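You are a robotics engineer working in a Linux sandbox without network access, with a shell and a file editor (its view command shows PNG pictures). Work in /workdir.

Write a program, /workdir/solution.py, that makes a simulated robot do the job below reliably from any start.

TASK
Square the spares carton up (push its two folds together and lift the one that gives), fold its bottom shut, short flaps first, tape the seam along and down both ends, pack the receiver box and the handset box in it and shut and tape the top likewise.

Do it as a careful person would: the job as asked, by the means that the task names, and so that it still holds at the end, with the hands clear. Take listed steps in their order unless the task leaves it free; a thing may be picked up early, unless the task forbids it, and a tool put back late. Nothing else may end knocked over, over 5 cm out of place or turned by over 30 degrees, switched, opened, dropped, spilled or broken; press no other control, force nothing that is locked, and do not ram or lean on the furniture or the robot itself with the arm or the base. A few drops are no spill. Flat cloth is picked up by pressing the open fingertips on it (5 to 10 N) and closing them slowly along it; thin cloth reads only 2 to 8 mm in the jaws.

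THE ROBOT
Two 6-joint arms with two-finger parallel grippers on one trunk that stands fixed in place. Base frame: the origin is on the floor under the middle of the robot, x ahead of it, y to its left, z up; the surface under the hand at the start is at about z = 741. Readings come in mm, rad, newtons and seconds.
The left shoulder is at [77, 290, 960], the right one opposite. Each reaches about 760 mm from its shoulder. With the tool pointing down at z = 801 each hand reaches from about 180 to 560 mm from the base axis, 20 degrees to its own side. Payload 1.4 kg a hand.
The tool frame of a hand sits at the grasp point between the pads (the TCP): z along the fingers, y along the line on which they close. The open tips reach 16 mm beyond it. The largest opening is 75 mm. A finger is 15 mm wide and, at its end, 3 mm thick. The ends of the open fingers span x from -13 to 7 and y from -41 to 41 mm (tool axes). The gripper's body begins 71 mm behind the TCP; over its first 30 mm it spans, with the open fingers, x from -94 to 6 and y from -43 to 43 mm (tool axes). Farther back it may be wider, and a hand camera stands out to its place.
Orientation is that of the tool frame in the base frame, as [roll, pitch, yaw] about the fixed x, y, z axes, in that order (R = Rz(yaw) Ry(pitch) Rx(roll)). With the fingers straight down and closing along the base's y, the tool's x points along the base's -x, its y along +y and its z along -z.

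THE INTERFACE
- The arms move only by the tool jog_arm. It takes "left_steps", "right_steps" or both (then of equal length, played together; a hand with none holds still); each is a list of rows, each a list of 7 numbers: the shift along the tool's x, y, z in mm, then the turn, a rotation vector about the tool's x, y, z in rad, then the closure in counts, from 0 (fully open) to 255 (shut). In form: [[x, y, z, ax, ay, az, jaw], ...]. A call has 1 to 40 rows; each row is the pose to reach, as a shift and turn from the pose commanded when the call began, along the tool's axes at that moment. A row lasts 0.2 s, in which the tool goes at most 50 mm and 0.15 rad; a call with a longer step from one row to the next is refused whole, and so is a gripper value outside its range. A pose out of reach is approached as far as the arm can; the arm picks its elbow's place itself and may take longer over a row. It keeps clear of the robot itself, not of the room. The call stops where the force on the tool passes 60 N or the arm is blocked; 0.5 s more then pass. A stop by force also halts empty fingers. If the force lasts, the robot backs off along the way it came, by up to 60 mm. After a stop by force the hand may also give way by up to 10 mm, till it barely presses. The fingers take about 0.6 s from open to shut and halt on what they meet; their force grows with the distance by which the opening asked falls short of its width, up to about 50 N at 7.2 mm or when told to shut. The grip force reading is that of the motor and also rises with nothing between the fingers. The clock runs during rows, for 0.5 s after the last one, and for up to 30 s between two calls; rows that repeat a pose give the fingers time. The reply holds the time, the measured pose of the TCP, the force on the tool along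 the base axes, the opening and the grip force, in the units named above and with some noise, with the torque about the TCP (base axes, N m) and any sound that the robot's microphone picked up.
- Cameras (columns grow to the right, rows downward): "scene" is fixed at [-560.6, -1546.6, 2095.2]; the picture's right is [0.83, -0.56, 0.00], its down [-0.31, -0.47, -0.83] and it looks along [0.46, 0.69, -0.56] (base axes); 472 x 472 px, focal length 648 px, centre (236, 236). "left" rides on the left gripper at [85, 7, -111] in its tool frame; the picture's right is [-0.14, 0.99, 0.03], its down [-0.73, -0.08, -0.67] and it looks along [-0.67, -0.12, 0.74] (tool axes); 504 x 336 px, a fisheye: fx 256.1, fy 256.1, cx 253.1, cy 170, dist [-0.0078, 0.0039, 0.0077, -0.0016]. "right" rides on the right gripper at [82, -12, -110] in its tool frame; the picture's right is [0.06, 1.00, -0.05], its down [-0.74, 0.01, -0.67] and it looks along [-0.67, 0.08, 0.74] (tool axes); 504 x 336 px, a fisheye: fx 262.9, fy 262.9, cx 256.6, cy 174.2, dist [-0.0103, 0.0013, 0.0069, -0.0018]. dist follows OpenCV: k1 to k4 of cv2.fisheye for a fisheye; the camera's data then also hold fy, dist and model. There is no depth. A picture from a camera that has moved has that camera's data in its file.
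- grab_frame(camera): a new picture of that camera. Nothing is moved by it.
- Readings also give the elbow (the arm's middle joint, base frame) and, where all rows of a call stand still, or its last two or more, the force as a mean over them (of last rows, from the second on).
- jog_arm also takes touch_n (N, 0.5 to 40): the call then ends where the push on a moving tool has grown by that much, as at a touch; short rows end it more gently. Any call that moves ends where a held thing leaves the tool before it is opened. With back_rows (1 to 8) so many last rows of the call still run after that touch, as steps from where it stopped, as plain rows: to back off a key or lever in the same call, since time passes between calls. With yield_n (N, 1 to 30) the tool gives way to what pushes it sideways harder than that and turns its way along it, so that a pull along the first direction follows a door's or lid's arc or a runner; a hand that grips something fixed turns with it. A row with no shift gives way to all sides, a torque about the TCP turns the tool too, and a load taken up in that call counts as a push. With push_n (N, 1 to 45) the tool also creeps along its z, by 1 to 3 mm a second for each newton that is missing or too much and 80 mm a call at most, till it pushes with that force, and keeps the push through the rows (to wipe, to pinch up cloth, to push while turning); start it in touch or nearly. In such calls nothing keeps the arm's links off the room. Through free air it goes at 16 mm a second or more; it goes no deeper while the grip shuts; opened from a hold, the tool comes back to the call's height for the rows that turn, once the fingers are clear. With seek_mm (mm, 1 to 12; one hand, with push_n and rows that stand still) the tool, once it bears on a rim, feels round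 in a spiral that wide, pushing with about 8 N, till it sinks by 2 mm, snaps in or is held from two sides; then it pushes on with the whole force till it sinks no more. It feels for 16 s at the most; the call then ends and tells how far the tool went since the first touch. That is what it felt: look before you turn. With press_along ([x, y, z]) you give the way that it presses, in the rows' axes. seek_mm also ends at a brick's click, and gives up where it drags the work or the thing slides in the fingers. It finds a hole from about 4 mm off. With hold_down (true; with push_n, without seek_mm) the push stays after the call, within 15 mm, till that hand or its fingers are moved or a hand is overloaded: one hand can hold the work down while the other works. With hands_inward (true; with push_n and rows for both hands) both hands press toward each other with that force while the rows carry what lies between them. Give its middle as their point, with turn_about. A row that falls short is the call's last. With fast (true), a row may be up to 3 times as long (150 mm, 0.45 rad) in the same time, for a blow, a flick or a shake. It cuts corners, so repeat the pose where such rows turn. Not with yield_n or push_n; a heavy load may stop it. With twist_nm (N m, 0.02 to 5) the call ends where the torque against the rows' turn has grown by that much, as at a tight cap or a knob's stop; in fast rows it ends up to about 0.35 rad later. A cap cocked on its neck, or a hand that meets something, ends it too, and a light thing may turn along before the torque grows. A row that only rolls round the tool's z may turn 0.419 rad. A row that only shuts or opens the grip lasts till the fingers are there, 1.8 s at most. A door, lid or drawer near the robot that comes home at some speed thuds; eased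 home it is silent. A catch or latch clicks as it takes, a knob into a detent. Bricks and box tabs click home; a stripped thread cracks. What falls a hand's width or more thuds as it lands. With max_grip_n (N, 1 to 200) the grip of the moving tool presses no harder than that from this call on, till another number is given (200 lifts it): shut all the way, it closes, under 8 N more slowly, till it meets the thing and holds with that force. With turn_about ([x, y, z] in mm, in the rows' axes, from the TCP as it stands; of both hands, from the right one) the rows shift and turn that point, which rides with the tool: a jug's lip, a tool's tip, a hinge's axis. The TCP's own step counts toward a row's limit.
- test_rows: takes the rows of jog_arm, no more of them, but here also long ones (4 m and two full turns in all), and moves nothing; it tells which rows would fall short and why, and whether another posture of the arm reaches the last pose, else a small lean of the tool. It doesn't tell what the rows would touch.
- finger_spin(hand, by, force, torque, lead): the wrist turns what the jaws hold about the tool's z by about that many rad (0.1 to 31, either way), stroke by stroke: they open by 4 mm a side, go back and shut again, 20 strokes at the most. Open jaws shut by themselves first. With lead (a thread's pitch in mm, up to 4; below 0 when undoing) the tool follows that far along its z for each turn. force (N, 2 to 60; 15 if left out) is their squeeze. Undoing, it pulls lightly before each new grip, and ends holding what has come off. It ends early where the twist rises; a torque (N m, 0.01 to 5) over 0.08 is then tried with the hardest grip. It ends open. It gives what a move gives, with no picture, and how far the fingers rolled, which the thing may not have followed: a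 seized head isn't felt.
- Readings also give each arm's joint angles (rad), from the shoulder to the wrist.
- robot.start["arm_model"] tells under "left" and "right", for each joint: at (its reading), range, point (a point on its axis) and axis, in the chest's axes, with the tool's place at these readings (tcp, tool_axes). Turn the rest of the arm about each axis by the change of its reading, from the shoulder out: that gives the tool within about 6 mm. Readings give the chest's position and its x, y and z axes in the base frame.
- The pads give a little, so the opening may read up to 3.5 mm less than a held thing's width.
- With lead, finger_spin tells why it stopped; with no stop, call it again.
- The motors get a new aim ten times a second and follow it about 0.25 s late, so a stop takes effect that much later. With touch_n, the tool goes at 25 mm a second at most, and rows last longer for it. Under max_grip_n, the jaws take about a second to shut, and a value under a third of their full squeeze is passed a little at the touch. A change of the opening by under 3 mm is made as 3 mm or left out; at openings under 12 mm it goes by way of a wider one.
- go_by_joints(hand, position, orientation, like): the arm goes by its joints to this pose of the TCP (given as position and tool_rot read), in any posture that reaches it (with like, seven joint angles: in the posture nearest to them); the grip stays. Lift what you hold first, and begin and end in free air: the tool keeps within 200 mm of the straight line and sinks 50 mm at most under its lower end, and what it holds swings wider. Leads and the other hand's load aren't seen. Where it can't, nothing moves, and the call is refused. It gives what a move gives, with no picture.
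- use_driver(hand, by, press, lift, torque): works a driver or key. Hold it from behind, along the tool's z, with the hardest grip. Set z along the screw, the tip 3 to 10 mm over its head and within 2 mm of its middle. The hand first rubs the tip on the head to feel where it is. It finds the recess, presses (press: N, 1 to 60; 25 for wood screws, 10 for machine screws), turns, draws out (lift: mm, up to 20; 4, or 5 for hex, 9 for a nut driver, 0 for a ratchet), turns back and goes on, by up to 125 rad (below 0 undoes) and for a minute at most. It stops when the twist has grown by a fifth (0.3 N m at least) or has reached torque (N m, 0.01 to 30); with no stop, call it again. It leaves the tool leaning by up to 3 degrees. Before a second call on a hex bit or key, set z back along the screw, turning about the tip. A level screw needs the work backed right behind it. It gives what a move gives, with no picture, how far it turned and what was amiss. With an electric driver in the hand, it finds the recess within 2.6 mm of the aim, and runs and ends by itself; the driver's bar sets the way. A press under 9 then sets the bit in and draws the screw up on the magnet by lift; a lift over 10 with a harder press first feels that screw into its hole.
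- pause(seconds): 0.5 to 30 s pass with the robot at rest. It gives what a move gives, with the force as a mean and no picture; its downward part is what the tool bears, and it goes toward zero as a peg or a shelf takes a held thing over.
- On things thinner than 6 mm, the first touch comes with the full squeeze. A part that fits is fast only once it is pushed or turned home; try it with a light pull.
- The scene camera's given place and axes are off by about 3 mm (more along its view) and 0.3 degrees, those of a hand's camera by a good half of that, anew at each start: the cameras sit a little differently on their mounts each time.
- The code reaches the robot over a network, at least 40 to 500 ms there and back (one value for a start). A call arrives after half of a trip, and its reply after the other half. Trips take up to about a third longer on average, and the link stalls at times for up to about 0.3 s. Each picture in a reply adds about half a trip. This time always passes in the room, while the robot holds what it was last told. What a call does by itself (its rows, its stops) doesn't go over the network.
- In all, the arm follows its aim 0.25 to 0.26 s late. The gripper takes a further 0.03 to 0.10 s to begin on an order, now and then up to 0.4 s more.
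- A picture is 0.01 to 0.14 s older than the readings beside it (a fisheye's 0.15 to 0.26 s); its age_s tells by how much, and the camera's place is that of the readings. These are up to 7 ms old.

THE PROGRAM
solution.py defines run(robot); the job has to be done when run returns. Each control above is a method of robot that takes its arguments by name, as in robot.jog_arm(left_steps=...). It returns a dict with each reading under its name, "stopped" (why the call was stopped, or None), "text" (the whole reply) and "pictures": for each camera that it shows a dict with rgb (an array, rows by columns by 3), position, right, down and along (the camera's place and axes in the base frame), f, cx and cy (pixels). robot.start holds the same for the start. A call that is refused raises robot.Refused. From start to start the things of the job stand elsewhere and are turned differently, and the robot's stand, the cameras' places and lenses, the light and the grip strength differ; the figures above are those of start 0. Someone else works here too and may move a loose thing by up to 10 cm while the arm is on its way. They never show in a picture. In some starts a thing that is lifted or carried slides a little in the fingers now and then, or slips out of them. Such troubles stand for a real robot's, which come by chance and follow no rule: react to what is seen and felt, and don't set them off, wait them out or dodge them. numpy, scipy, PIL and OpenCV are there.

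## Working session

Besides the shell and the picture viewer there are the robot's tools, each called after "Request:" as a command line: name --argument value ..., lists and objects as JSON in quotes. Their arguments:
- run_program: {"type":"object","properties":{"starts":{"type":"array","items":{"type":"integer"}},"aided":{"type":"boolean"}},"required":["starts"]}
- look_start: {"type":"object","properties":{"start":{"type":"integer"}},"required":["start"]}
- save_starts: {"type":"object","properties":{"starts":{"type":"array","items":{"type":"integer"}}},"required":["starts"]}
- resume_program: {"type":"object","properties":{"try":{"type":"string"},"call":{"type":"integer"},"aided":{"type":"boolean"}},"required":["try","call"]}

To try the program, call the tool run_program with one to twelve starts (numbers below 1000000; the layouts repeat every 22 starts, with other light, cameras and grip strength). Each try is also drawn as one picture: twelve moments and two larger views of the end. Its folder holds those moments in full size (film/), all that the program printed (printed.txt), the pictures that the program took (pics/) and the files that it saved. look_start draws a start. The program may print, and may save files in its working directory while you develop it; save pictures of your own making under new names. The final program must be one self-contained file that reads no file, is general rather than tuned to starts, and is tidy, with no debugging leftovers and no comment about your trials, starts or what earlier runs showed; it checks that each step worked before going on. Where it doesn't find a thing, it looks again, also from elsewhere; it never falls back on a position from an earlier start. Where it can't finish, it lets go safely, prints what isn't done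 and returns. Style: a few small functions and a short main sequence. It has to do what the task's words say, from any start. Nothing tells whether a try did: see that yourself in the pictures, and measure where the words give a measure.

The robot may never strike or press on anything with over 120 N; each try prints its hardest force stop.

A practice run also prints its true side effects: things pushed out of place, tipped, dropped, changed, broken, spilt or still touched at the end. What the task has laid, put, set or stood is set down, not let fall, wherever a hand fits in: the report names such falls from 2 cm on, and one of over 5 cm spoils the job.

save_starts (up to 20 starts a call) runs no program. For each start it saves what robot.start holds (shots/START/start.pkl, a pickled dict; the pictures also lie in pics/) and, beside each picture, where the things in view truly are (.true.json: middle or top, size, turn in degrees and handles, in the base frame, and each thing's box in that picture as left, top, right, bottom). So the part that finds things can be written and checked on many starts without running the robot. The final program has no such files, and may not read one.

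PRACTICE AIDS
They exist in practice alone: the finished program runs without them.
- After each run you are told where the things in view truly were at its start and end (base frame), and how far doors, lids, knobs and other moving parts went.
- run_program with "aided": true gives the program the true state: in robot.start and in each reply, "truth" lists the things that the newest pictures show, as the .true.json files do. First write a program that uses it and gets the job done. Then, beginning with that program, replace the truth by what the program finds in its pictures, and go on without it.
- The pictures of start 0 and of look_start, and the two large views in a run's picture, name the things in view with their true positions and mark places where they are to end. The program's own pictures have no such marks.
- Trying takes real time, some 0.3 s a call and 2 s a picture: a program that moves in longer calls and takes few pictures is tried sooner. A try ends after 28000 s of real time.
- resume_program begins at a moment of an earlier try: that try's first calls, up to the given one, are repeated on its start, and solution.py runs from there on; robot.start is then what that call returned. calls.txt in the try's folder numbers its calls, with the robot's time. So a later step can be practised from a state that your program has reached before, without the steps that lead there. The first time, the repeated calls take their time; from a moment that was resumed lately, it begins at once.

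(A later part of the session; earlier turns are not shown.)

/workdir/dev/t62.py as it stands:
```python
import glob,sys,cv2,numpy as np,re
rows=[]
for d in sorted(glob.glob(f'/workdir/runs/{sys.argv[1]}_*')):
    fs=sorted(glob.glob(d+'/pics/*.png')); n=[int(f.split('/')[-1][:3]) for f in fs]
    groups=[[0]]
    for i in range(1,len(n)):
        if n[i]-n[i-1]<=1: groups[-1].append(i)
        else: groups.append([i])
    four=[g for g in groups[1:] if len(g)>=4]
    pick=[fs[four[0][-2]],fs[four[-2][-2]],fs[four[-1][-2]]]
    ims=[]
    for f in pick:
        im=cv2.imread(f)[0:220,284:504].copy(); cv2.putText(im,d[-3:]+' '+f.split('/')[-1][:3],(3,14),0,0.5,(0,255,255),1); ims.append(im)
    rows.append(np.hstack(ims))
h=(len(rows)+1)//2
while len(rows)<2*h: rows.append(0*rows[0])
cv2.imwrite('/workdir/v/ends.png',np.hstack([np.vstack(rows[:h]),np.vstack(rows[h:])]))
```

Request:
run_program --starts '[216,217,218,219,220,221,222,223,224,225]'

```text
start 216: the program ran to its end; ended at 1259 s after 461 calls; force stops 0; side effects: none; picture: runs/128_start216/film.png
truly, at the start (base frame, mm): spares carton middle [400.0, -87.0, 737.0], turned -86.0 degrees; receiver box middle [541.0, 118.0, 754.0], turned 79.0 degrees; spares carton inside top [355.0, -90.0, 808.0], turned -86.0 degrees; handset box middle [370.0, 162.0, 751.0], turned 178.0 degrees; spares carton front bottom flap middle [314.0, -92.0, 737.0], turned to 0.0 degrees (shut 90.0, open 0.0); spares carton left bottom flap middle [316.0, -62.0, 743.0], turned to 0.0 degrees (shut 90.0, open 0.0); spares carton back bottom flap middle [322.0, -232.0, 745.0], turned to 0.0 degrees (shut 90.0, open 0.0); spares carton left wall middle [398.0, -57.0, 743.0], turned to 2.0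 degrees (shut 90.0, open 0.0); spares carton back wall middle [408.0, -227.0, 745.0], turned to 178.0 degrees (shut 90.0, open 0.0); spares carton right bottom flap middle [328.0, -262.0, 739.0], turned to -0.0 degrees (shut 90.0, open 0.0); spares carton right wall middle [410.0, -257.0, 739.0], turned to 2.0 degrees (shut 90.0, open 0.0); spares carton left top flap middle [480.0, -52.0, 743.0], turned to 0.0 degrees (shut 90.0, open 0.0); spares carton front top flap middle [486.0, -82.0, 737.0], turned to 0.0 degrees (shut 90.0, open 0.0); spares carton back top flap middle [495.0, -221.0, 745.0], turned to 0.0 degrees (shut 90.0, open 0.0)
truly, at the end (base frame, mm): spares carton middle [506.0, -39.0, 787.0], turned -37.0 degrees; spares carton back top flap middle [443.0, -127.0, 838.0], turned to 90.4 degrees (shut 90.0, open 0.0); spares carton back wall middle [422.0, -156.0, 787.0], turned to 91.2 degrees (shut 90.0, open 0.0); spares carton right top flap middle [516.0, -137.0, 834.0], turned to 90.6 degrees (shut 90.0, open 0.0); spares carton left top flap middle [411.0, -57.0, 833.0], turned to 91.2 degrees (shut 90.0, open 0.0); spares carton front top flap middle [484.0, -67.0, 838.0], turned to 90.4 degrees (shut 90.0, open 0.0); blue tape gun middle [565.0, -537.0, 764.0], turned 63.0 degrees; spares carton left wall middle [382.0, -36.0, 787.0], turned to 88.8 degrees (shut 90.0, open 0.0)
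truly, parts that move: spares carton front bottom flap turns from 90 (shut) to 0 (open) degrees: 0 at the start, -0.3 to 90.4 on the way, 90 at the end; spares carton left bottom flap turns from 90 (shut) to 0 (open) degrees: 0 at the start, 0 to 151.7 on the way, 89.7 at the end; spares carton back bottom flap turns from 90 (shut) to 0 (open) degrees: 0 at the start, 0 to 90.4 on the way, 90 at the end; spares carton left wall turns from 90 (shut) to 0 (open) degrees: 2 at the start, 2 to 135 on the way, 88.8 at the end; spares carton back wall turns from 90 (shut) to 0 (open) degrees: 178 at the start, 45 to 178 on the way, 91.2 at the end; spares carton right bottom flap turns from 90 (shut) to 0 (open) degrees: -0 at the start, -0 to 153.9 on the way, 89.7 at the end; spares carton right wall turns from 90 (shut) to 0 (open) degrees: 2 at the start, 2 to 135 on the way, 88.8 at the end; spares carton left top flap turns from 90 (shut) to 0 (open) degrees: 0 at the start, -72.6 to 150.9 on the way, 91.2 at the end
The carton is packed and taped.

start 217: the program ran to its end; ended at 1426 s after 579 calls; force stops 0; side effects: none; picture: runs/128_start217/film.png
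truly, at the start (base frame, mm): spares carton middle [430.0, 17.0, 743.0], turned -74.0 degrees; receiver box middle [424.0, 266.0, 758.0], turned -47.0 degrees; spares carton inside top [387.0, 5.0, 814.0], turned -74.0 degrees; handset box middle [661.0, 218.0, 755.0], turned 143.0 degrees; blue tape gun middle [503.0, -358.0, 770.0], turned 2.0 degrees; spares carton right bottom flap middle [397.0, -169.0, 745.0], turned to -0.0 degrees (shut 90.0, open 0.0); spares carton left bottom flap middle [343.0, 24.0, 749.0], turned to 0.0 degrees (shut 90.0, open 0.0); spares carton left wall middle [422.0, 46.0, 749.0], turned to 2.0 degrees (shut 90.0, open 0.0); spares carton back bottom flap middle [385.0, -141.0, 751.0], turned to 0.0 degrees (shut 90.0, open 0.0); spares carton front bottom flap middle [347.0, -6.0, 743.0], turned to 0.0 degrees (shut 90.0, open 0.0); spares carton left top flap middle [501.0, 68.0, 749.0], turned to 0.0 degrees (shut 90.0, open 0.0); spares carton front top flap middle [513.0, 41.0, 743.0], turned to 0.0 degrees (shut 90.0, open 0.0); spares carton back wall middle [468.0, -118.0, 751.0], turned to 178.0 degrees (shut 90.0, open 0.0)
truly, at the end (base frame, mm): spares carton middle [520.0, -43.0, 793.0], turned -38.0 degrees; spares carton back top flap middle [451.0, -126.0, 844.0], turned to 90.5 degrees (shut 90.0, open 0.0); spares carton back wall middle [429.0, -154.0, 793.0], turned to 88.6 degrees (shut 90.0, open 0.0); blue tape gun middle [501.0, -355.0, 770.0], turned 2.0 degrees; spares carton right top flap middle [528.0, -138.0, 839.0], turned to 91.3 degrees (shut 90.0, open 0.0); spares carton left top flap middle [422.0, -59.0, 838.0], turned to 93.0 degrees (shut 90.0, open 0.0); spares carton front top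 flap middle [499.0, -71.0, 844.0], turned to 90.4 degrees (shut 90.0, open 0.0); spares carton left wall middle [394.0, -36.0, 793.0], turned to 91.4 degrees (shut 90.0, open 0.0)
truly, parts that move: spares carton right bottom flap turns from 90 (shut) to 0 (open) degrees: -0 at the start, -0 to 154.5 on the way, 89.7 at the end; spares carton left bottom flap turns from 90 (shut) to 0 (open) degrees: 0 at the start, 0 to 148.4 on the way, 89.7 at the end; spares carton left wall turns from 90 (shut) to 0 (open) degrees: 2 at the start, 2 to 135 on the way, 91.4 at the end; spares carton back bottom flap turns from 90 (shut) to 0 (open) degrees: 0 at the start, 0 to 90.4 on the way, 90 at the end; spares carton front bottom flap turns from 90 (shut) to 0 (open) degrees: 0 at the start, -1 to 90.5 on the way, 90 at the end; spares carton left top flap turns from 90 (shut) to 0 (open) degrees: 0 at the start, -66.6 to 153.3 on the way, 93 at the end; spares carton front top flap turns from 90 (shut) to 0 (open) degrees: 0 at the start, -9.8 to 90.4 on the way, 90.4 at the end; spares carton back wall turns from 90 (shut) to 0 (open) degrees: 178 at the start, 45 to 178 on the way, 88.6 at the end
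Trouble: the handset box is not in the fingers.
Trouble: stopped in row 4 (left hand): the held thing left the tool; the commanded pose is now the measured one.
The carton is packed and taped.

start 218: the program ran to its end; ended at 1752 s after 697 calls; force stops 0; side effects: none; picture: runs/128_start218/film.png
truly, at the start (base frame, mm): spares carton middle [493.0, -108.0, 747.0], turned -78.0 degrees; receiver box middle [354.0, 100.0, 763.0], turned -169.0 degrees; spares carton inside top [449.0, -117.0, 819.0], turned -78.0 degrees; handset box middle [568.0, 137.0, 760.0], turned -28.0 degrees; spares carton right bottom flap middle [447.0, -291.0, 750.0], turned to -0.0 degrees (shut 90.0, open 0.0); spares carton back bottom flap middle [437.0, -262.0, 756.0], turned to 0.0 degrees (shut 90.0, open 0.0); spares carton back wall middle [521.0, -245.0, 756.0], turned to 178.0 degrees (shut 90.0, open 0.0); blue tape gun middle [647.0, -396.0, 775.0], turned 20.0 degrees
truly, at the end (base frame, mm): spares carton middle [507.0, -36.0, 798.0], turned -38.0 degrees; spares carton back top flap middle [444.0, -124.0, 849.0], turned to 90.3 degrees (shut 90.0, open 0.0); spares carton back wall middle [422.0, -152.0, 798.0], turned to 92.2 degrees (shut 90.0, open 0.0); spares carton right top flap middle [516.0, -136.0, 845.0], turned to 90.5 degrees (shut 90.0, open 0.0); spares carton left top flap middle [413.0, -52.0, 844.0], turned to 92.0 degrees (shut 90.0, open 0.0); spares carton front top flap middle [485.0, -64.0, 849.0], turned to 90.4 degrees (shut 90.0, open 0.0); spares carton right wall middle [544.0, -157.0, 798.0], turned to 87.8 degrees (shut 90.0, open 0.0); spares carton left wall middle [385.0, -31.0, 798.0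], turned to 87.8 degrees (shut 90.0, open 0.0)
truly, parts that move: spares carton right bottom flap turns from 90 (shut) to 0 (open) degrees: -0 at the start, -0 to 154.2 on the way, 89.7 at the end; spares carton back bottom flap turns from 90 (shut) to 0 (open) degrees: 0 at the start, 0 to 90.5 on the way, 90 at the end; spares carton back wall turns from 90 (shut) to 0 (open) degrees: 178 at the start, 45 to 178 on the way, 92.2 at the end; spares carton front bottom flap turns from 90 (shut) to 0 (open) degrees: 0 at the start, -0.5 to 90.6 on the way, 90 at the end; spares carton left bottom flap turns from 90 (shut) to 0 (open) degrees: 0 at the start, 0 to 152.9 on the way, 89.7 at the end; spares carton back top flap turns from 90 (shut) to 0 (open) degrees: 0 at the start, -12.1 to 90.4 on the way, 90.3 at the end; spares carton left wall turns from 90 (shut) to 0 (open) degrees: 2 at the start, 2 to 135 on the way, 87.8 at the end; spares carton left top flap turns from 90 (shut) to 0 (open) degrees: 0 at the start, -76.7 to 152.4 on the way, 92 at the end
Trouble: the tape gun has slipped in the fingers.
Trouble: the tape gun has slipped in the fingers.
Trouble: the tape gun has slipped in the fingers.
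The carton is packed and taped.

start 219: the program ran to its end; ended at 1176 s after 462 calls; force stops 0; side effects: none; picture: runs/128_start219/film.png
truly, at the start (base frame, mm): spares carton middle [469.0, -154.0, 746.0], turned -85.0 degrees; receiver box middle [401.0, 78.0, 762.0], turned -115.0 degrees; spares carton inside top [424.0, -158.0, 817.0], turned -85.0 degrees; handset box middle [555.0, 38.0, 759.0], turned 174.0 degrees; spares carton front bottom flap middle [383.0, -162.0, 746.0], turned to 0.0 degrees (shut 90.0, open 0.0); spares carton back bottom flap middle [395.0, -301.0, 754.0], turned to 0.0 degrees (shut 90.0, open 0.0); spares carton left bottom flap middle [384.0, -132.0, 752.0], turned to 0.0 degrees (shut 90.0, open 0.0); spares carton back wall middle [481.0, -294.0, 754.0], turned to 178.0 degrees (shut 90.0, open 0.0); spares carton left wall middle [466.0, -124.0, 752.0], turned to 2.0 degrees (shut 90.0, open 0.0); spares carton front top flap middle [555.0, -147.0, 746.0], turned to 0.0 degrees (shut 90.0, open 0.0); spares carton left top flap middle [548.0, -117.0, 752.0], turned to 0.0 degrees (shut 90.0, open 0.0); spares carton back top flap middle [567.0, -286.0, 754.0], turned to 0.0 degrees (shut 90.0, open 0.0); blue tape gun middle [459.0, -598.0, 773.0], turned 51.0 degrees
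truly, at the end (base frame, mm): spares carton middle [505.0, -36.0, 796.0], turned -35.0 degrees; spares carton back top flap middle [447.0, -127.0, 847.0], turned to 90.3 degrees (shut 90.0, open 0.0); spares carton back wall middle [426.0, -156.0, 796.0], turned to 92.0 degrees (shut 90.0, open 0.0); spares carton right top flap middle [519.0, -135.0, 843.0], turned to 90.4 degrees (shut 90.0, open 0.0); spares carton left top flap middle [412.0, -57.0, 842.0], turned to 91.3 degrees (shut 90.0, open 0.0); spares carton front top flap middle [484.0, -65.0, 847.0], turned to 90.4 degrees (shut 90.0, open 0.0); blue tape gun middle [457.0, -605.0, 773.0], turned 51.0 degrees; spares carton right wall middle [549.0, -155.0, 796.0], turned to 88.0 degrees (shut 90.0, open 0.0); spares carton left wall middle [382.0, -38.0, 796.0], turned to 88.0 degrees (shut 90.0, open 0.0)
truly, parts that move: spares carton front bottom flap turns from 90 (shut) to 0 (open) degrees: 0 at the start, -1 to 90.4 on the way, 90 at the end; spares carton back bottom flap turns from 90 (shut) to 0 (open) degrees: 0 at the start, 0 to 90.4 on the way, 90 at the end; spares carton left bottom flap turns from 90 (shut) to 0 (open) degrees: 0 at the start, 0 to 147.7 on the way, 89.7 at the end; spares carton back wall turns from 90 (shut) to 0 (open) degrees: 178 at the start, 45 to 178 on the way, 92 at the end; spares carton left wall turns from 90 (shut) to 0 (open) degrees: 2 at the start, 2 to 135 on the way, 88 at the end; spares carton front top flap turns from 90 (shut) to 0 (open) degrees: 0 at the start, -9.2 to 90.4 on the way, 90.4 at the end; spares carton left top flap turns from 90 (shut) to 0 (open) degrees: 0 at the start, -73 to 151.1 on the way, 91.3 at the end; spares carton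 back top flap turns from 90 (shut) to 0 (open) degrees: 0 at the start, -12 to 90.4 on the way, 90.3 at the end
The carton is packed and taped.

start 220: the program ran to its end; ended at 1183 s after 463 calls; force stops 0; side effects: none; picture: runs/128_start220/film.png
truly, at the start (base frame, mm): spares carton middle [463.0, -87.0, 743.0], turned -50.0 degrees; receiver box middle [378.0, 126.0, 759.0], turned 130.0 degrees; spares carton inside top [429.0, -115.0, 814.0], turned -50.0 degrees; handset box middle [335.0, 259.0, 756.0], turned -109.0 degrees; spares carton left bottom flap middle [381.0, -117.0, 749.0], turned to 0.0 degrees (shut 90.0, open 0.0); spares carton front bottom flap middle [397.0, -142.0, 743.0], turned to 0.0 degrees (shut 90.0, open 0.0); spares carton left wall middle [444.0, -64.0, 749.0], turned to 2.0 degrees (shut 90.0, open 0.0); spares carton back bottom flap middle [487.0, -250.0, 751.0], turned to 0.0 degrees (shut 90.0, open 0.0); spares carton left top flap middle [507.0, -11.0, 749.0], turned to 0.0 degrees (shut 90.0, open 0.0); spares carton front top flap middle [530.0, -32.0, 743.0], turned to 0.0 degrees (shut 90.0, open 0.0); spares carton back wall middle [553.0, -194.0, 751.0], turned to 178.0 degrees (shut 90.0, open 0.0); spares carton back top flap middle [619.0, -139.0, 751.0], turned to 0.0 degrees (shut 90.0, open 0.0)
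truly, at the end (base frame, mm): spares carton middle [506.0, -29.0, 793.0], turned -37.0 degrees; spares carton back top flap middle [445.0, -118.0, 844.0], turned to 90.3 degrees (shut 90.0, open 0.0); blue tape gun middle [472.0, -513.0, 770.0], turned 57.0 degrees; spares carton back wall middle [423.0, -146.0, 793.0], turned to 92.3 degrees (shut 90.0, open 0.0); spares carton right top flap middle [517.0, -128.0, 840.0], turned to 90.2 degrees (shut 90.0, open 0.0); spares carton left top flap middle [413.0, -46.0, 838.0], turned to 92.6 degrees (shut 90.0, open 0.0); spares carton front top flap middle [485.0, -57.0, 844.0], turned to 90.4 degrees (shut 90.0, open 0.0); spares carton right wall middle [546.0, -149.0, 793.0], turned to 87.7 degrees (shut 90.0, open 0.0); spares carton left wall middle [384.0, -25.0, 793.0], turned to 87.7 degrees (shut 90.0, open 0.0)
truly, parts that move: spares carton left bottom flap turns from 90 (shut) to 0 (open) degrees: 0 at the start, 0 to 153.5 on the way, 89.7 at the end; spares carton front bottom flap turns from 90 (shut) to 0 (open) degrees: 0 at the start, -0.9 to 90.5 on the way, 90 at the end; spares carton left wall turns from 90 (shut) to 0 (open) degrees: 2 at the start, 2 to 135 on the way, 87.7 at the end; spares carton back bottom flap turns from 90 (shut) to 0 (open) degrees: 0 at the start, 0 to 90.2 on the way, 90 at the end; spares carton left top flap turns from 90 (shut) to 0 (open) degrees: 0 at the start, -65.9 to 153.3 on the way, 92.6 at the end; spares carton front top flap turns from 90 (shut) to 0 (open) degrees: 0 at the start, -8.4 to 90.4 on the way, 90.4 at the end; spares carton back wall turns from 90 (shut) to 0 (open) degrees: 178 at the start, 45 to 178 on the way, 92.3 at the end;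 spares carton back top flap turns from 90 (shut) to 0 (open) degrees: 0 at the start, -11.1 to 90.4 on the way, 90.3 at the end
The carton is packed and taped.

start 221: the program ran to its end; ended at 1351 s after 471 calls; force stops 0; side effects: none; picture: runs/128_start221/film.png
truly, at the start (base frame, mm): receiver box middle [657.0, 108.0, 766.0], turned 4.0 degrees; spares carton inside top [499.0, -37.0, 822.0], turned -137.0 degrees; handset box middle [475.0, 170.0, 763.0], turned 89.0 degrees; spares carton back bottom flap middle [369.0, -102.0, 759.0], turned to 0.0 degrees (shut 90.0, open 0.0); spares carton right bottom flap middle [349.0, -125.0, 753.0], turned to -0.0 degrees (shut 90.0, open 0.0); spares carton back wall middle [427.0, -165.0, 759.0], turned to 178.0 degrees (shut 90.0, open 0.0); spares carton right wall middle [405.0, -186.0, 753.0], turned to 2.0 degrees (shut 90.0, open 0.0); spares carton front bottom flap middle [471.0, -7.0, 750.0], turned to 0.0 degrees (shut 90.0, open 0.0); spares carton right top flap middle [462.0, -246.0, 753.0], turned to -0.0 degrees (shut 90.0, open 0.0); spares carton back top flap middle [486.0, -228.0, 759.0], turned to 0.0 degrees (shut 90.0, open 0.0); spares carton left bottom flap middle [496.0, 11.0, 757.0], turned to 0.0 degrees (shut 90.0, open 0.0); spares carton left wall middle [552.0, -49.0, 757.0], turned to 2.0 degrees (shut 90.0, open 0.0); spares carton front top flap middle [589.0, -133.0, 750.0], turned to 0.0 degrees (shut 90.0, open 0.0); spares carton left top flap middle [608.0, -110.0, 757.0], turned to 0.0 degrees (shut 90.0, open 0.0)
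truly, at the end (base frame, mm): spares carton middle [504.0, -35.0, 801.0], turned -38.0 degrees; spares carton back top flap middle [442.0, -124.0, 851.0], turned to 90.3 degrees (shut 90.0, open 0.0); spares carton back wall middle [420.0, -152.0, 801.0], turned to 92.1 degrees (shut 90.0, open 0.0); spares carton right top flap middle [514.0, -135.0, 847.0], turned to 90.3 degrees (shut 90.0, open 0.0); spares carton left top flap middle [410.0, -52.0, 847.0], turned to 91.0 degrees (shut 90.0, open 0.0); spares carton front top flap middle [482.0, -64.0, 851.0], turned to 90.4 degrees (shut 90.0, open 0.0); spares carton right wall middle [542.0, -156.0, 801.0], turned to 87.9 degrees (shut 90.0, open 0.0); spares carton left wall middle [381.0, -31.0, 801.0], turned to 87.9 degrees (shut 90.0, open 0.0)
truly, parts that move: spares carton back bottom flap turns from 90 (shut) to 0 (open) degrees: 0 at the start, 0 to 90.5 on the way, 90 at the end; spares carton right bottom flap turns from 90 (shut) to 0 (open) degrees: -0 at the start, -0 to 156.3 on the way, 89.7 at the end; spares carton back wall turns from 90 (shut) to 0 (open) degrees: 178 at the start, 45 to 178 on the way, 92.1 at the end; spares carton right wall turns from 90 (shut) to 0 (open) degrees: 2 at the start, 2 to 135 on the way, 87.9 at the end; spares carton front bottom flap turns from 90 (shut) to 0 (open) degrees: 0 at the start, -0.6 to 90.5 on the way, 90 at the end; spares carton right top flap turns from 90 (shut) to 0 (open) degrees: -0 at the start, -78.2 to 143.5 on the way, 90.3 at the end; spares carton back top flap turns from 90 (shut) to 0 (open) degrees: 0 at the start, -12 to 90.4 on the way, 90.3 at the end; spares carton left bottom flap turns from 90 (shut) to 0 (open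) degrees: 0 at the start, 0 to 148.7 on the way, 89.7 at the end
The carton is packed and taped.

start 222: the program ran to its end; ended at 1277 s after 477 calls; force stops 0; side effects: none; picture: runs/128_start222/film.png
truly, at the start (base frame, mm): receiver box middle [329.0, 79.0, 753.0], turned 125.0 degrees; spares carton inside top [493.0, -65.0, 808.0], turned 179.0 degrees; handset box middle [567.0, 162.0, 750.0], turned -49.0 degrees; blue tape gun middle [491.0, -517.0, 764.0], turned 31.0 degrees; spares carton back top flap middle [352.0, -194.0, 745.0], turned to 0.0 degrees (shut 90.0, open 0.0); spares carton right top flap middle [322.0, -190.0, 739.0], turned to -0.0 degrees (shut 90.0, open 0.0); spares carton front top flap middle [492.0, -196.0, 737.0], turned to 0.0 degrees (shut 90.0, open 0.0); spares carton right wall middle [323.0, -108.0, 739.0], turned to 2.0 degrees (shut 90.0, open 0.0); spares carton back wall middle [353.0, -108.0, 745.0], turned to 178.0 degrees (shut 90.0, open 0.0); spares carton left top flap middle [522.0, -192.0, 743.0], turned to 0.0 degrees (shut 90.0, open 0.0)
truly, at the end (base frame, mm): spares carton middle [508.0, -33.0, 787.0], turned -38.0 degrees; spares carton back top flap middle [445.0, -121.0, 838.0], turned to 90.3 degrees (shut 90.0, open 0.0); spares carton back wall middle [423.0, -149.0, 787.0], turned to 92.1 degrees (shut 90.0, open 0.0); blue tape gun middle [492.0, -518.0, 764.0], turned 27.0 degrees; spares carton right top flap middle [517.0, -133.0, 834.0], turned to 90.5 degrees (shut 90.0, open 0.0); spares carton left top flap middle [414.0, -49.0, 833.0], turned to 91.9 degrees (shut 90.0, open 0.0); spares carton front top flap middle [486.0, -61.0, 838.0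], turned to 90.4 degrees (shut 90.0, open 0.0); spares carton right wall middle [545.0, -154.0, 787.0], turned to 87.9 degrees (shut 90.0, open 0.0); spares carton left wall middle [385.0, -28.0, 787.0], turned to 87.9 degrees (shut 90.0, open 0.0)
truly, parts that move: spares carton back top flap turns from 90 (shut) to 0 (open) degrees: 0 at the start, -11.8 to 90.4 on the way, 90.3 at the end; spares carton right top flap turns from 90 (shut) to 0 (open) degrees: -0 at the start, -73.7 to 141.1 on the way, 90.5 at the end; spares carton front top flap turns from 90 (shut) to 0 (open) degrees: 0 at the start, -9.6 to 90.4 on the way, 90.4 at the end; spares carton right wall turns from 90 (shut) to 0 (open) degrees: 2 at the start, 2 to 104 on the way, 87.9 at the end; spares carton back wall turns from 90 (shut) to 0 (open) degrees: 178 at the start, 45 to 178 on the way, 92.1 at the end; spares carton left top flap turns from 90 (shut) to 0 (open) degrees: 0 at the start, -73.1 to 152.1 on the way, 91.9 at the end; spares carton left wall turns from 90 (shut) to 0 (open) degrees: 2 at the start, 2 to 135 on the way, 87.9 at the end; spares carton right bottom flap turns from 90 (shut) to 0 (open) degrees: -0 at the start, -0.1 to 152.8 on the way, 89.7 at the end
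The carton is packed and taped.

start 223: the program ran to its end; ended at 1272 s after 474 calls; force stops 0; side effects: none; picture: runs/128_start223/film.png
truly, at the start (base frame, mm): spares carton middle [496.0, -247.0, 746.0], turned -101.0 degrees; receiver box middle [484.0, -4.0, 762.0], turned -72.0 degrees; spares carton inside top [452.0, -239.0, 818.0], turned -101.0 degrees; handset box middle [613.0, 4.0, 759.0], turned 144.0 degrees; spares carton front bottom flap middle [411.0, -231.0, 746.0], turned to 0.0 degrees (shut 90.0, open 0.0); spares carton back bottom flap middle [385.0, -368.0, 755.0], turned to 0.0 degrees (shut 90.0, open 0.0); spares carton left bottom flap middle [421.0, -202.0, 752.0], turned to 0.0 degrees (shut 90.0, open 0.0); spares carton right bottom flap middle [383.0, -399.0, 748.0], turned to -0.0 degrees (shut 90.0, open 0.0); spares carton back wall middle [470.0, -384.0, 755.0], turned to 178.0 degrees (shut 90.0, open 0.0); spares carton left wall middle [502.0, -217.0, 752.0], turned to 2.0 degrees (shut 90.0, open 0.0); spares carton left top flap middle [583.0, -233.0, 752.0], turned to 0.0 degrees (shut 90.0, open 0.0); spares carton front top flap middle [581.0, -263.0, 746.0], turned to 0.0 degrees (shut 90.0, open 0.0); spares carton back top flap middle [555.0, -401.0, 755.0], turned to 0.0 degrees (shut 90.0, open 0.0)
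truly, at the end (base frame, mm): spares carton middle [506.0, -32.0, 797.0], turned -34.0 degrees; spares carton back top flap middle [449.0, -123.0, 847.0], turned to 90.4 degrees (shut 90.0, open 0.0); spares carton back wall middle [429.0, -153.0, 797.0], turned to 91.8 degrees (shut 90.0, open 0.0); spares carton right top flap middle [522.0, -130.0, 842.0], turned to 92.7 degrees (shut 90.0, open 0.0); spares carton left top flap middle [413.0, -54.0, 839.0], turned to 97.3 degrees (shut 90.0, open 0.0); spares carton front top flap middle [486.0, -61.0, 847.0], turned to 90.6 degrees (shut 90.0, open 0.0); spares carton left wall middle [383.0, -35.0, 797.0], turned to 88.2 degrees (shut 90.0, open 0.0)
truly, parts that move: spares carton front bottom flap turns from 90 (shut) to 0 (open) degrees: 0 at the start, -1.6 to 90.6 on the way, 90 at the end; spares carton back bottom flap turns from 90 (shut) to 0 (open) degrees: 0 at the start, 0 to 90.5 on the way, 90 at the end; spares carton left bottom flap turns from 90 (shut) to 0 (open) degrees: 0 at the start, 0 to 162.2 on the way, 89.7 at the end; spares carton right bottom flap turns from 90 (shut) to 0 (open) degrees: -0 at the start, -0 to 156.5 on the way, 89.7 at the end; spares carton back wall turns from 90 (shut) to 0 (open) degrees: 178 at the start, 45 to 178 on the way, 91.8 at the end; spares carton left wall turns from 90 (shut) to 0 (open) degrees: 2 at the start, 2 to 135 on the way, 88.2 at the end; spares carton left top flap turns from 90 (shut) to 0 (open) degrees: 0 at the start, -72.4 to 160.7 on the way, 97.3 at the end; spares carton front top flap turns from 90 (shut) to 0 (open) degrees: 0 at the start, -11 to 90.6 on the way, 90.6 at the end
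The carton is packed and taped.

start 224: the program ran to its end; ended at 1366 s after 466 calls; force stops 0; side effects: none; picture: runs/128_start224/film.png
truly, at the start (base frame, mm): spares carton middle [360.0, -103.0, 738.0], turned -82.0 degrees; receiver box middle [351.0, 235.0, 753.0], turned -173.0 degrees; spares carton inside top [316.0, -109.0, 809.0], turned -82.0 degrees; handset box middle [502.0, 103.0, 750.0], turned 174.0 degrees; spares carton left bottom flap middle [274.0, -85.0, 744.0], turned to 0.0 degrees (shut 90.0, open 0.0); spares carton left wall middle [356.0, -73.0, 744.0], turned to 2.0 degrees (shut 90.0, open 0.0); spares carton front bottom flap middle [275.0, -115.0, 738.0], turned to 0.0 degrees (shut 90.0, open 0.0); spares carton back bottom flap middle [295.0, -254.0, 747.0], turned to 0.0 degrees (shut 90.0, open 0.0); spares carton left top flap middle [437.0, -61.0, 744.0], turned to 0.0 degrees (shut 90.0, open 0.0); spares carton back wall middle [381.0, -241.0, 747.0], turned to 178.0 degrees (shut 90.0, open 0.0); spares carton front top flap middle [445.0, -90.0, 738.0], turned to 0.0 degrees (shut 90.0, open 0.0); spares carton back top flap middle [466.0, -228.0, 747.0], turned to 0.0 degrees (shut 90.0, open 0.0)
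truly, at the end (base frame, mm): spares carton middle [517.0, -43.0, 788.0], turned -37.0 degrees; spares carton back top flap middle [450.0, -127.0, 839.0], turned to 90.4 degrees (shut 90.0, open 0.0); spares carton back wall middle [428.0, -156.0, 788.0], turned to 88.9 degrees (shut 90.0, open 0.0); spares carton right top flap middle [526.0, -139.0, 835.0], turned to 90.9 degrees (shut 90.0, open 0.0); spares carton left top flap middle [419.0, -60.0, 834.0], turned to 91.8 degrees (shut 90.0, open 0.0); spares carton front top flap middle [495.0, -71.0, 839.0], turned to 90.3 degrees (shut 90.0, open 0.0); blue tape gun middle [542.0, -496.0, 765.0], turned 19.0 degrees; spares carton right wall middle [554.0, -161.0, 788.0], turned to 91.1 degrees (shut 90.0, open 0.0); spares carton left wall middle [391.0, -38.0, 788.0], turned to 91.1 degrees (shut 90.0, open 0.0)
truly, parts that move: spares carton left bottom flap turns from 90 (shut) to 0 (open) degrees: 0 at the start, 0 to 150.2 on the way, 89.7 at the end; spares carton left wall turns from 90 (shut) to 0 (open) degrees: 2 at the start, 2 to 135 on the way, 91.1 at the end; spares carton front bottom flap turns from 90 (shut) to 0 (open) degrees: 0 at the start, -0.7 to 90.5 on the way, 90 at the end; spares carton back bottom flap turns from 90 (shut) to 0 (open) degrees: 0 at the start, 0 to 90.4 on the way, 90 at the end; spares carton left top flap turns from 90 (shut) to 0 (open) degrees: 0 at the start, -70.5 to 150 on the way, 91.8 at the end; spares carton back wall turns from 90 (shut) to 0 (open) degrees: 178 at the start, 45 to 178 on the way, 88.9 at the end; spares carton front top flap turns from 90 (shut) to 0 (open) degrees: 0 at the start, -11.1 to 90.3 on the way, 90.3 at the end; spares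 carton back top flap turns from 90 (shut) to 0 (open) degrees: 0 at the start, -11.2 to 90.5 on the way, 90.4 at the end
The carton is packed and taped.

start 225: the program ran to its end; ended at 1354 s after 484 calls; force stops 0; side effects: none; picture: runs/128_start225/film.png
truly, at the start (base frame, mm): spares carton middle [544.0, -252.0, 740.0], turned -98.0 degrees; receiver box middle [484.0, -12.0, 757.0], turned 19.0 degrees; spares carton inside top [500.0, -245.0, 811.0], turned -98.0 degrees; handset box middle [663.0, 89.0, 754.0], turned -134.0 degrees; spares carton front bottom flap middle [459.0, -240.0, 740.0], turned to 0.0 degrees (shut 90.0, open 0.0); spares carton left bottom flap middle [467.0, -210.0, 746.0], turned to 0.0 degrees (shut 90.0, open 0.0); spares carton back bottom flap middle [439.0, -378.0, 749.0], turned to 0.0 degrees (shut 90.0, open 0.0); spares carton left wall middle [548.0, -222.0, 746.0], turned to 2.0 degrees (shut 90.0, open 0.0); spares carton back wall middle [524.0, -390.0, 749.0], turned to 178.0 degrees (shut 90.0, open 0.0); spares carton left top flap middle [630.0, -234.0, 746.0], turned to 0.0 degrees (shut 90.0, open 0.0); spares carton front top flap middle [630.0, -264.0, 740.0], turned to 0.0 degrees (shut 90.0, open 0.0); spares carton back top flap middle [610.0, -402.0, 749.0], turned to 0.0 degrees (shut 90.0, open 0.0)
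truly, at the end (base frame, mm): spares carton middle [506.0, -35.0, 790.0], turned -36.0 degrees; spares carton back top flap middle [444.0, -123.0, 841.0], turned to 90.3 degrees (shut 90.0, open 0.0); spares carton back wall middle [423.0, -152.0, 790.0], turned to 90.8 degrees (shut 90.0, open 0.0); spares carton right top flap middle [518.0, -133.0, 837.0], turned to 90.0 degrees (shut 90.0, open 0.0); spares carton left top flap middle [411.0, -54.0, 837.0], turned to 90.0 degrees (shut 90.0, open 0.0); spares carton front top flap middle [485.0, -64.0, 841.0], turned to 90.3 degrees (shut 90.0, open 0.0); spares carton left wall middle [382.0, -33.0, 790.0], turned to 89.2 degrees (shut 90.0, open 0.0)
truly, parts that move: spares carton front bottom flap turns from 90 (shut) to 0 (open) degrees: 0 at the start, -0.8 to 90.6 on the way, 90 at the end; spares carton left bottom flap turns from 90 (shut) to 0 (open) degrees: 0 at the start, 0 to 153.3 on the way, 89.7 at the end; spares carton back bottom flap turns from 90 (shut) to 0 (open) degrees: 0 at the start, 0 to 90.5 on the way, 90 at the end; spares carton left wall turns from 90 (shut) to 0 (open) degrees: 2 at the start, 2 to 135 on the way, 89.2 at the end; spares carton back wall turns from 90 (shut) to 0 (open) degrees: 178 at the start, 45 to 178 on the way, 90.8 at the end; spares carton left top flap turns from 90 (shut) to 0 (open) degrees: 0 at the start, -79.6 to 146.4 on the way, 90 at the end; spares carton front top flap turns from 90 (shut) to 0 (open) degrees: 0 at the start, -9.5 to 90.3 on the way, 90.3 at the end; spares carton back top flap turns from 90 (shut) to 0 (open) degrees: 0 at the start, -12.5 to 90.4 on the way, 90.3 at the end
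The carton is packed and taped.
```

```bash
cd /workdir; cmp solution.py dev/final_v5.py && echo same; python3 dev/t62.py 128; ls runs/128_start216/film
```

```text
same
00_0s.png
01_34s.png
02_82s.png
03_137s.png
04_206s.png
05_289s.png
06_419s.png
07_586s.png
08_814s.png
09_958s.png
10_1127s.png
11_1259s.png
```

View /workdir/v/ends.png

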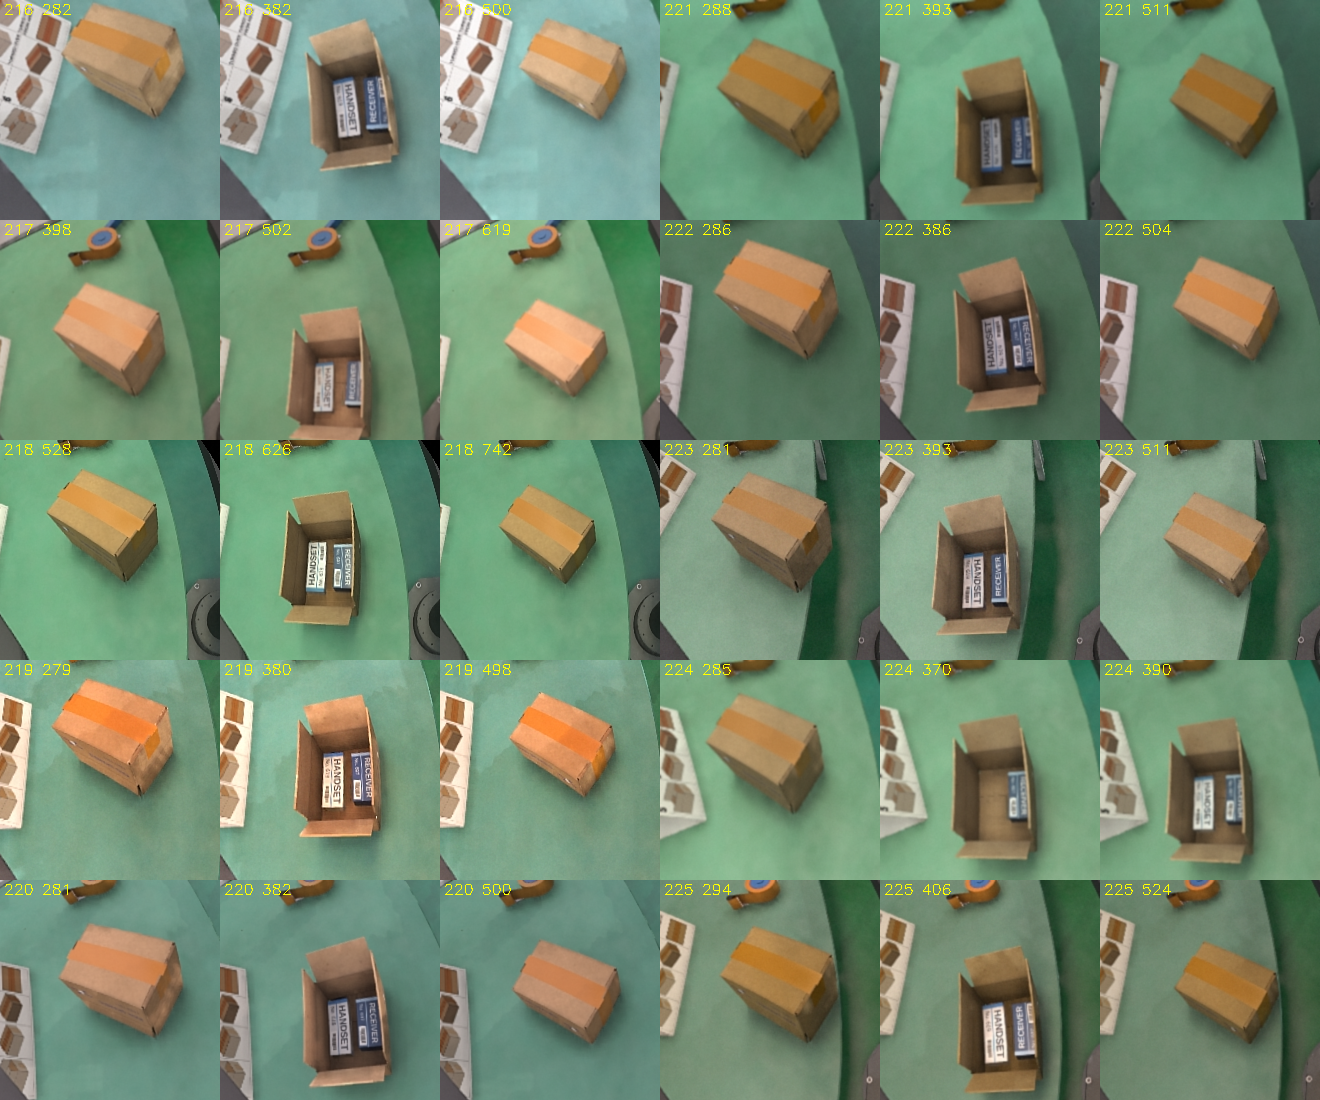

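View /workdir/runs/128_start224/film.png

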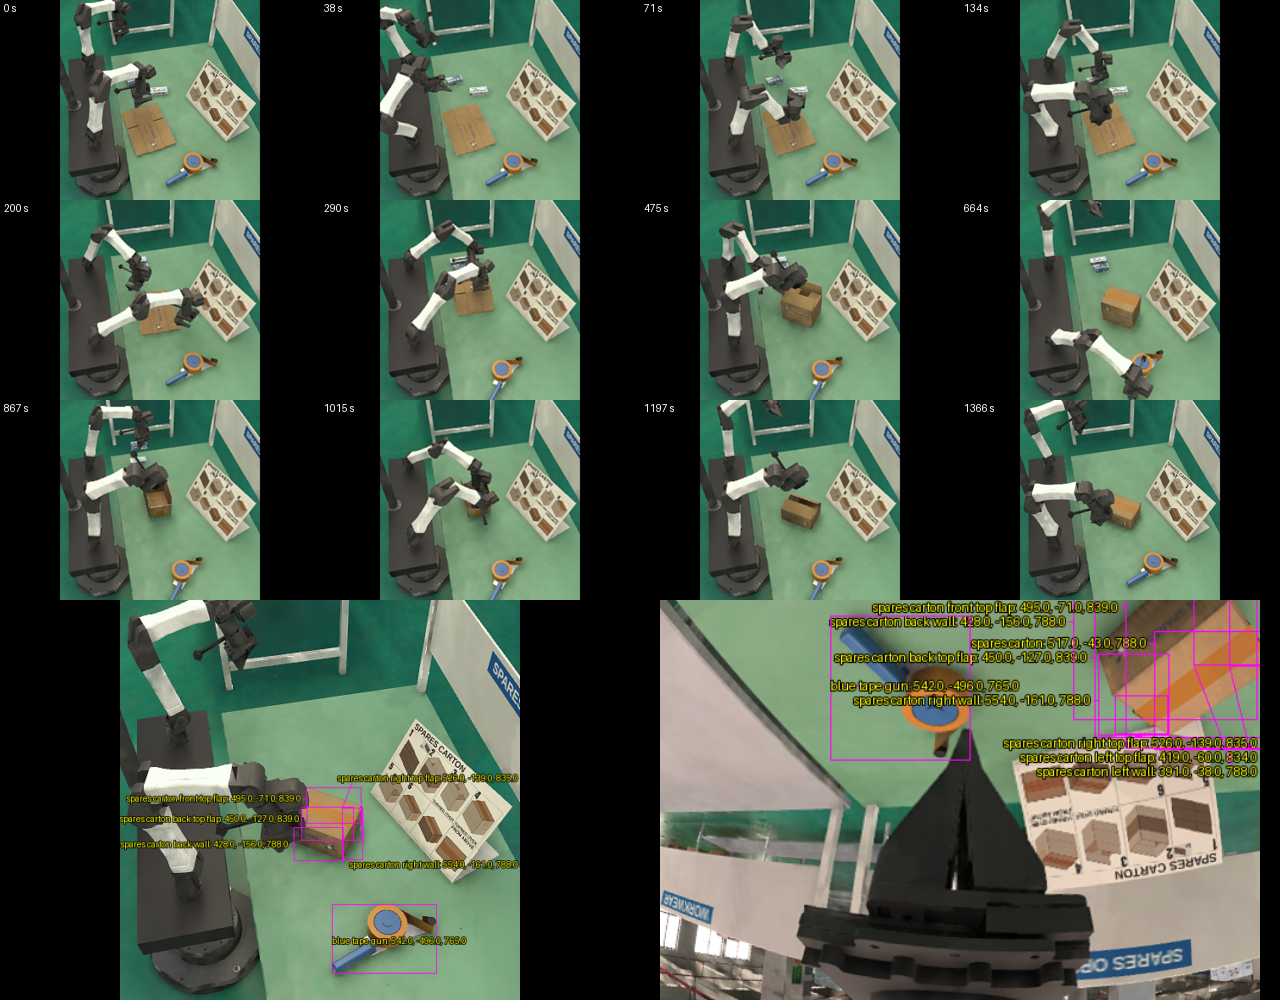

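```bash
cd /workdir && ls runs/128_start224/pics/*.png | tail -6; grep -n "#" solution.py | cut -c1-150
```

```text
runs/128_start224/pics/506_left.png
runs/128_start224/pics/507_right.png
runs/128_start224/pics/508_left.png
runs/128_start224/pics/510_right.png
runs/128_start224/pics/513_right.png
runs/128_start224/pics/522_right.png
413:    # A shift of both arms alike does not show in the pictures: choose it so that readings hold near the work.
419:# The way to this posture leads so low over the table's middle that it is safe only while the carton lies flat.
654:# For each roll about the handle in which the gun can rest: how far its nose points up, how much farther back it is
655:# to be gripped because of its side plate, and the height of that grip.
720:    # The slits between the upper flaps lie nearer to the fold that stays down.
748:        # If the nose points back, the hand has to lean over the tape roll. Only its camera's side has room for that.
958:# The gun is turned nose down and back again close over the table, where a fall does least harm.
1125:        # The right tip presses higher than the left, against the creases' pull toward flat.
```

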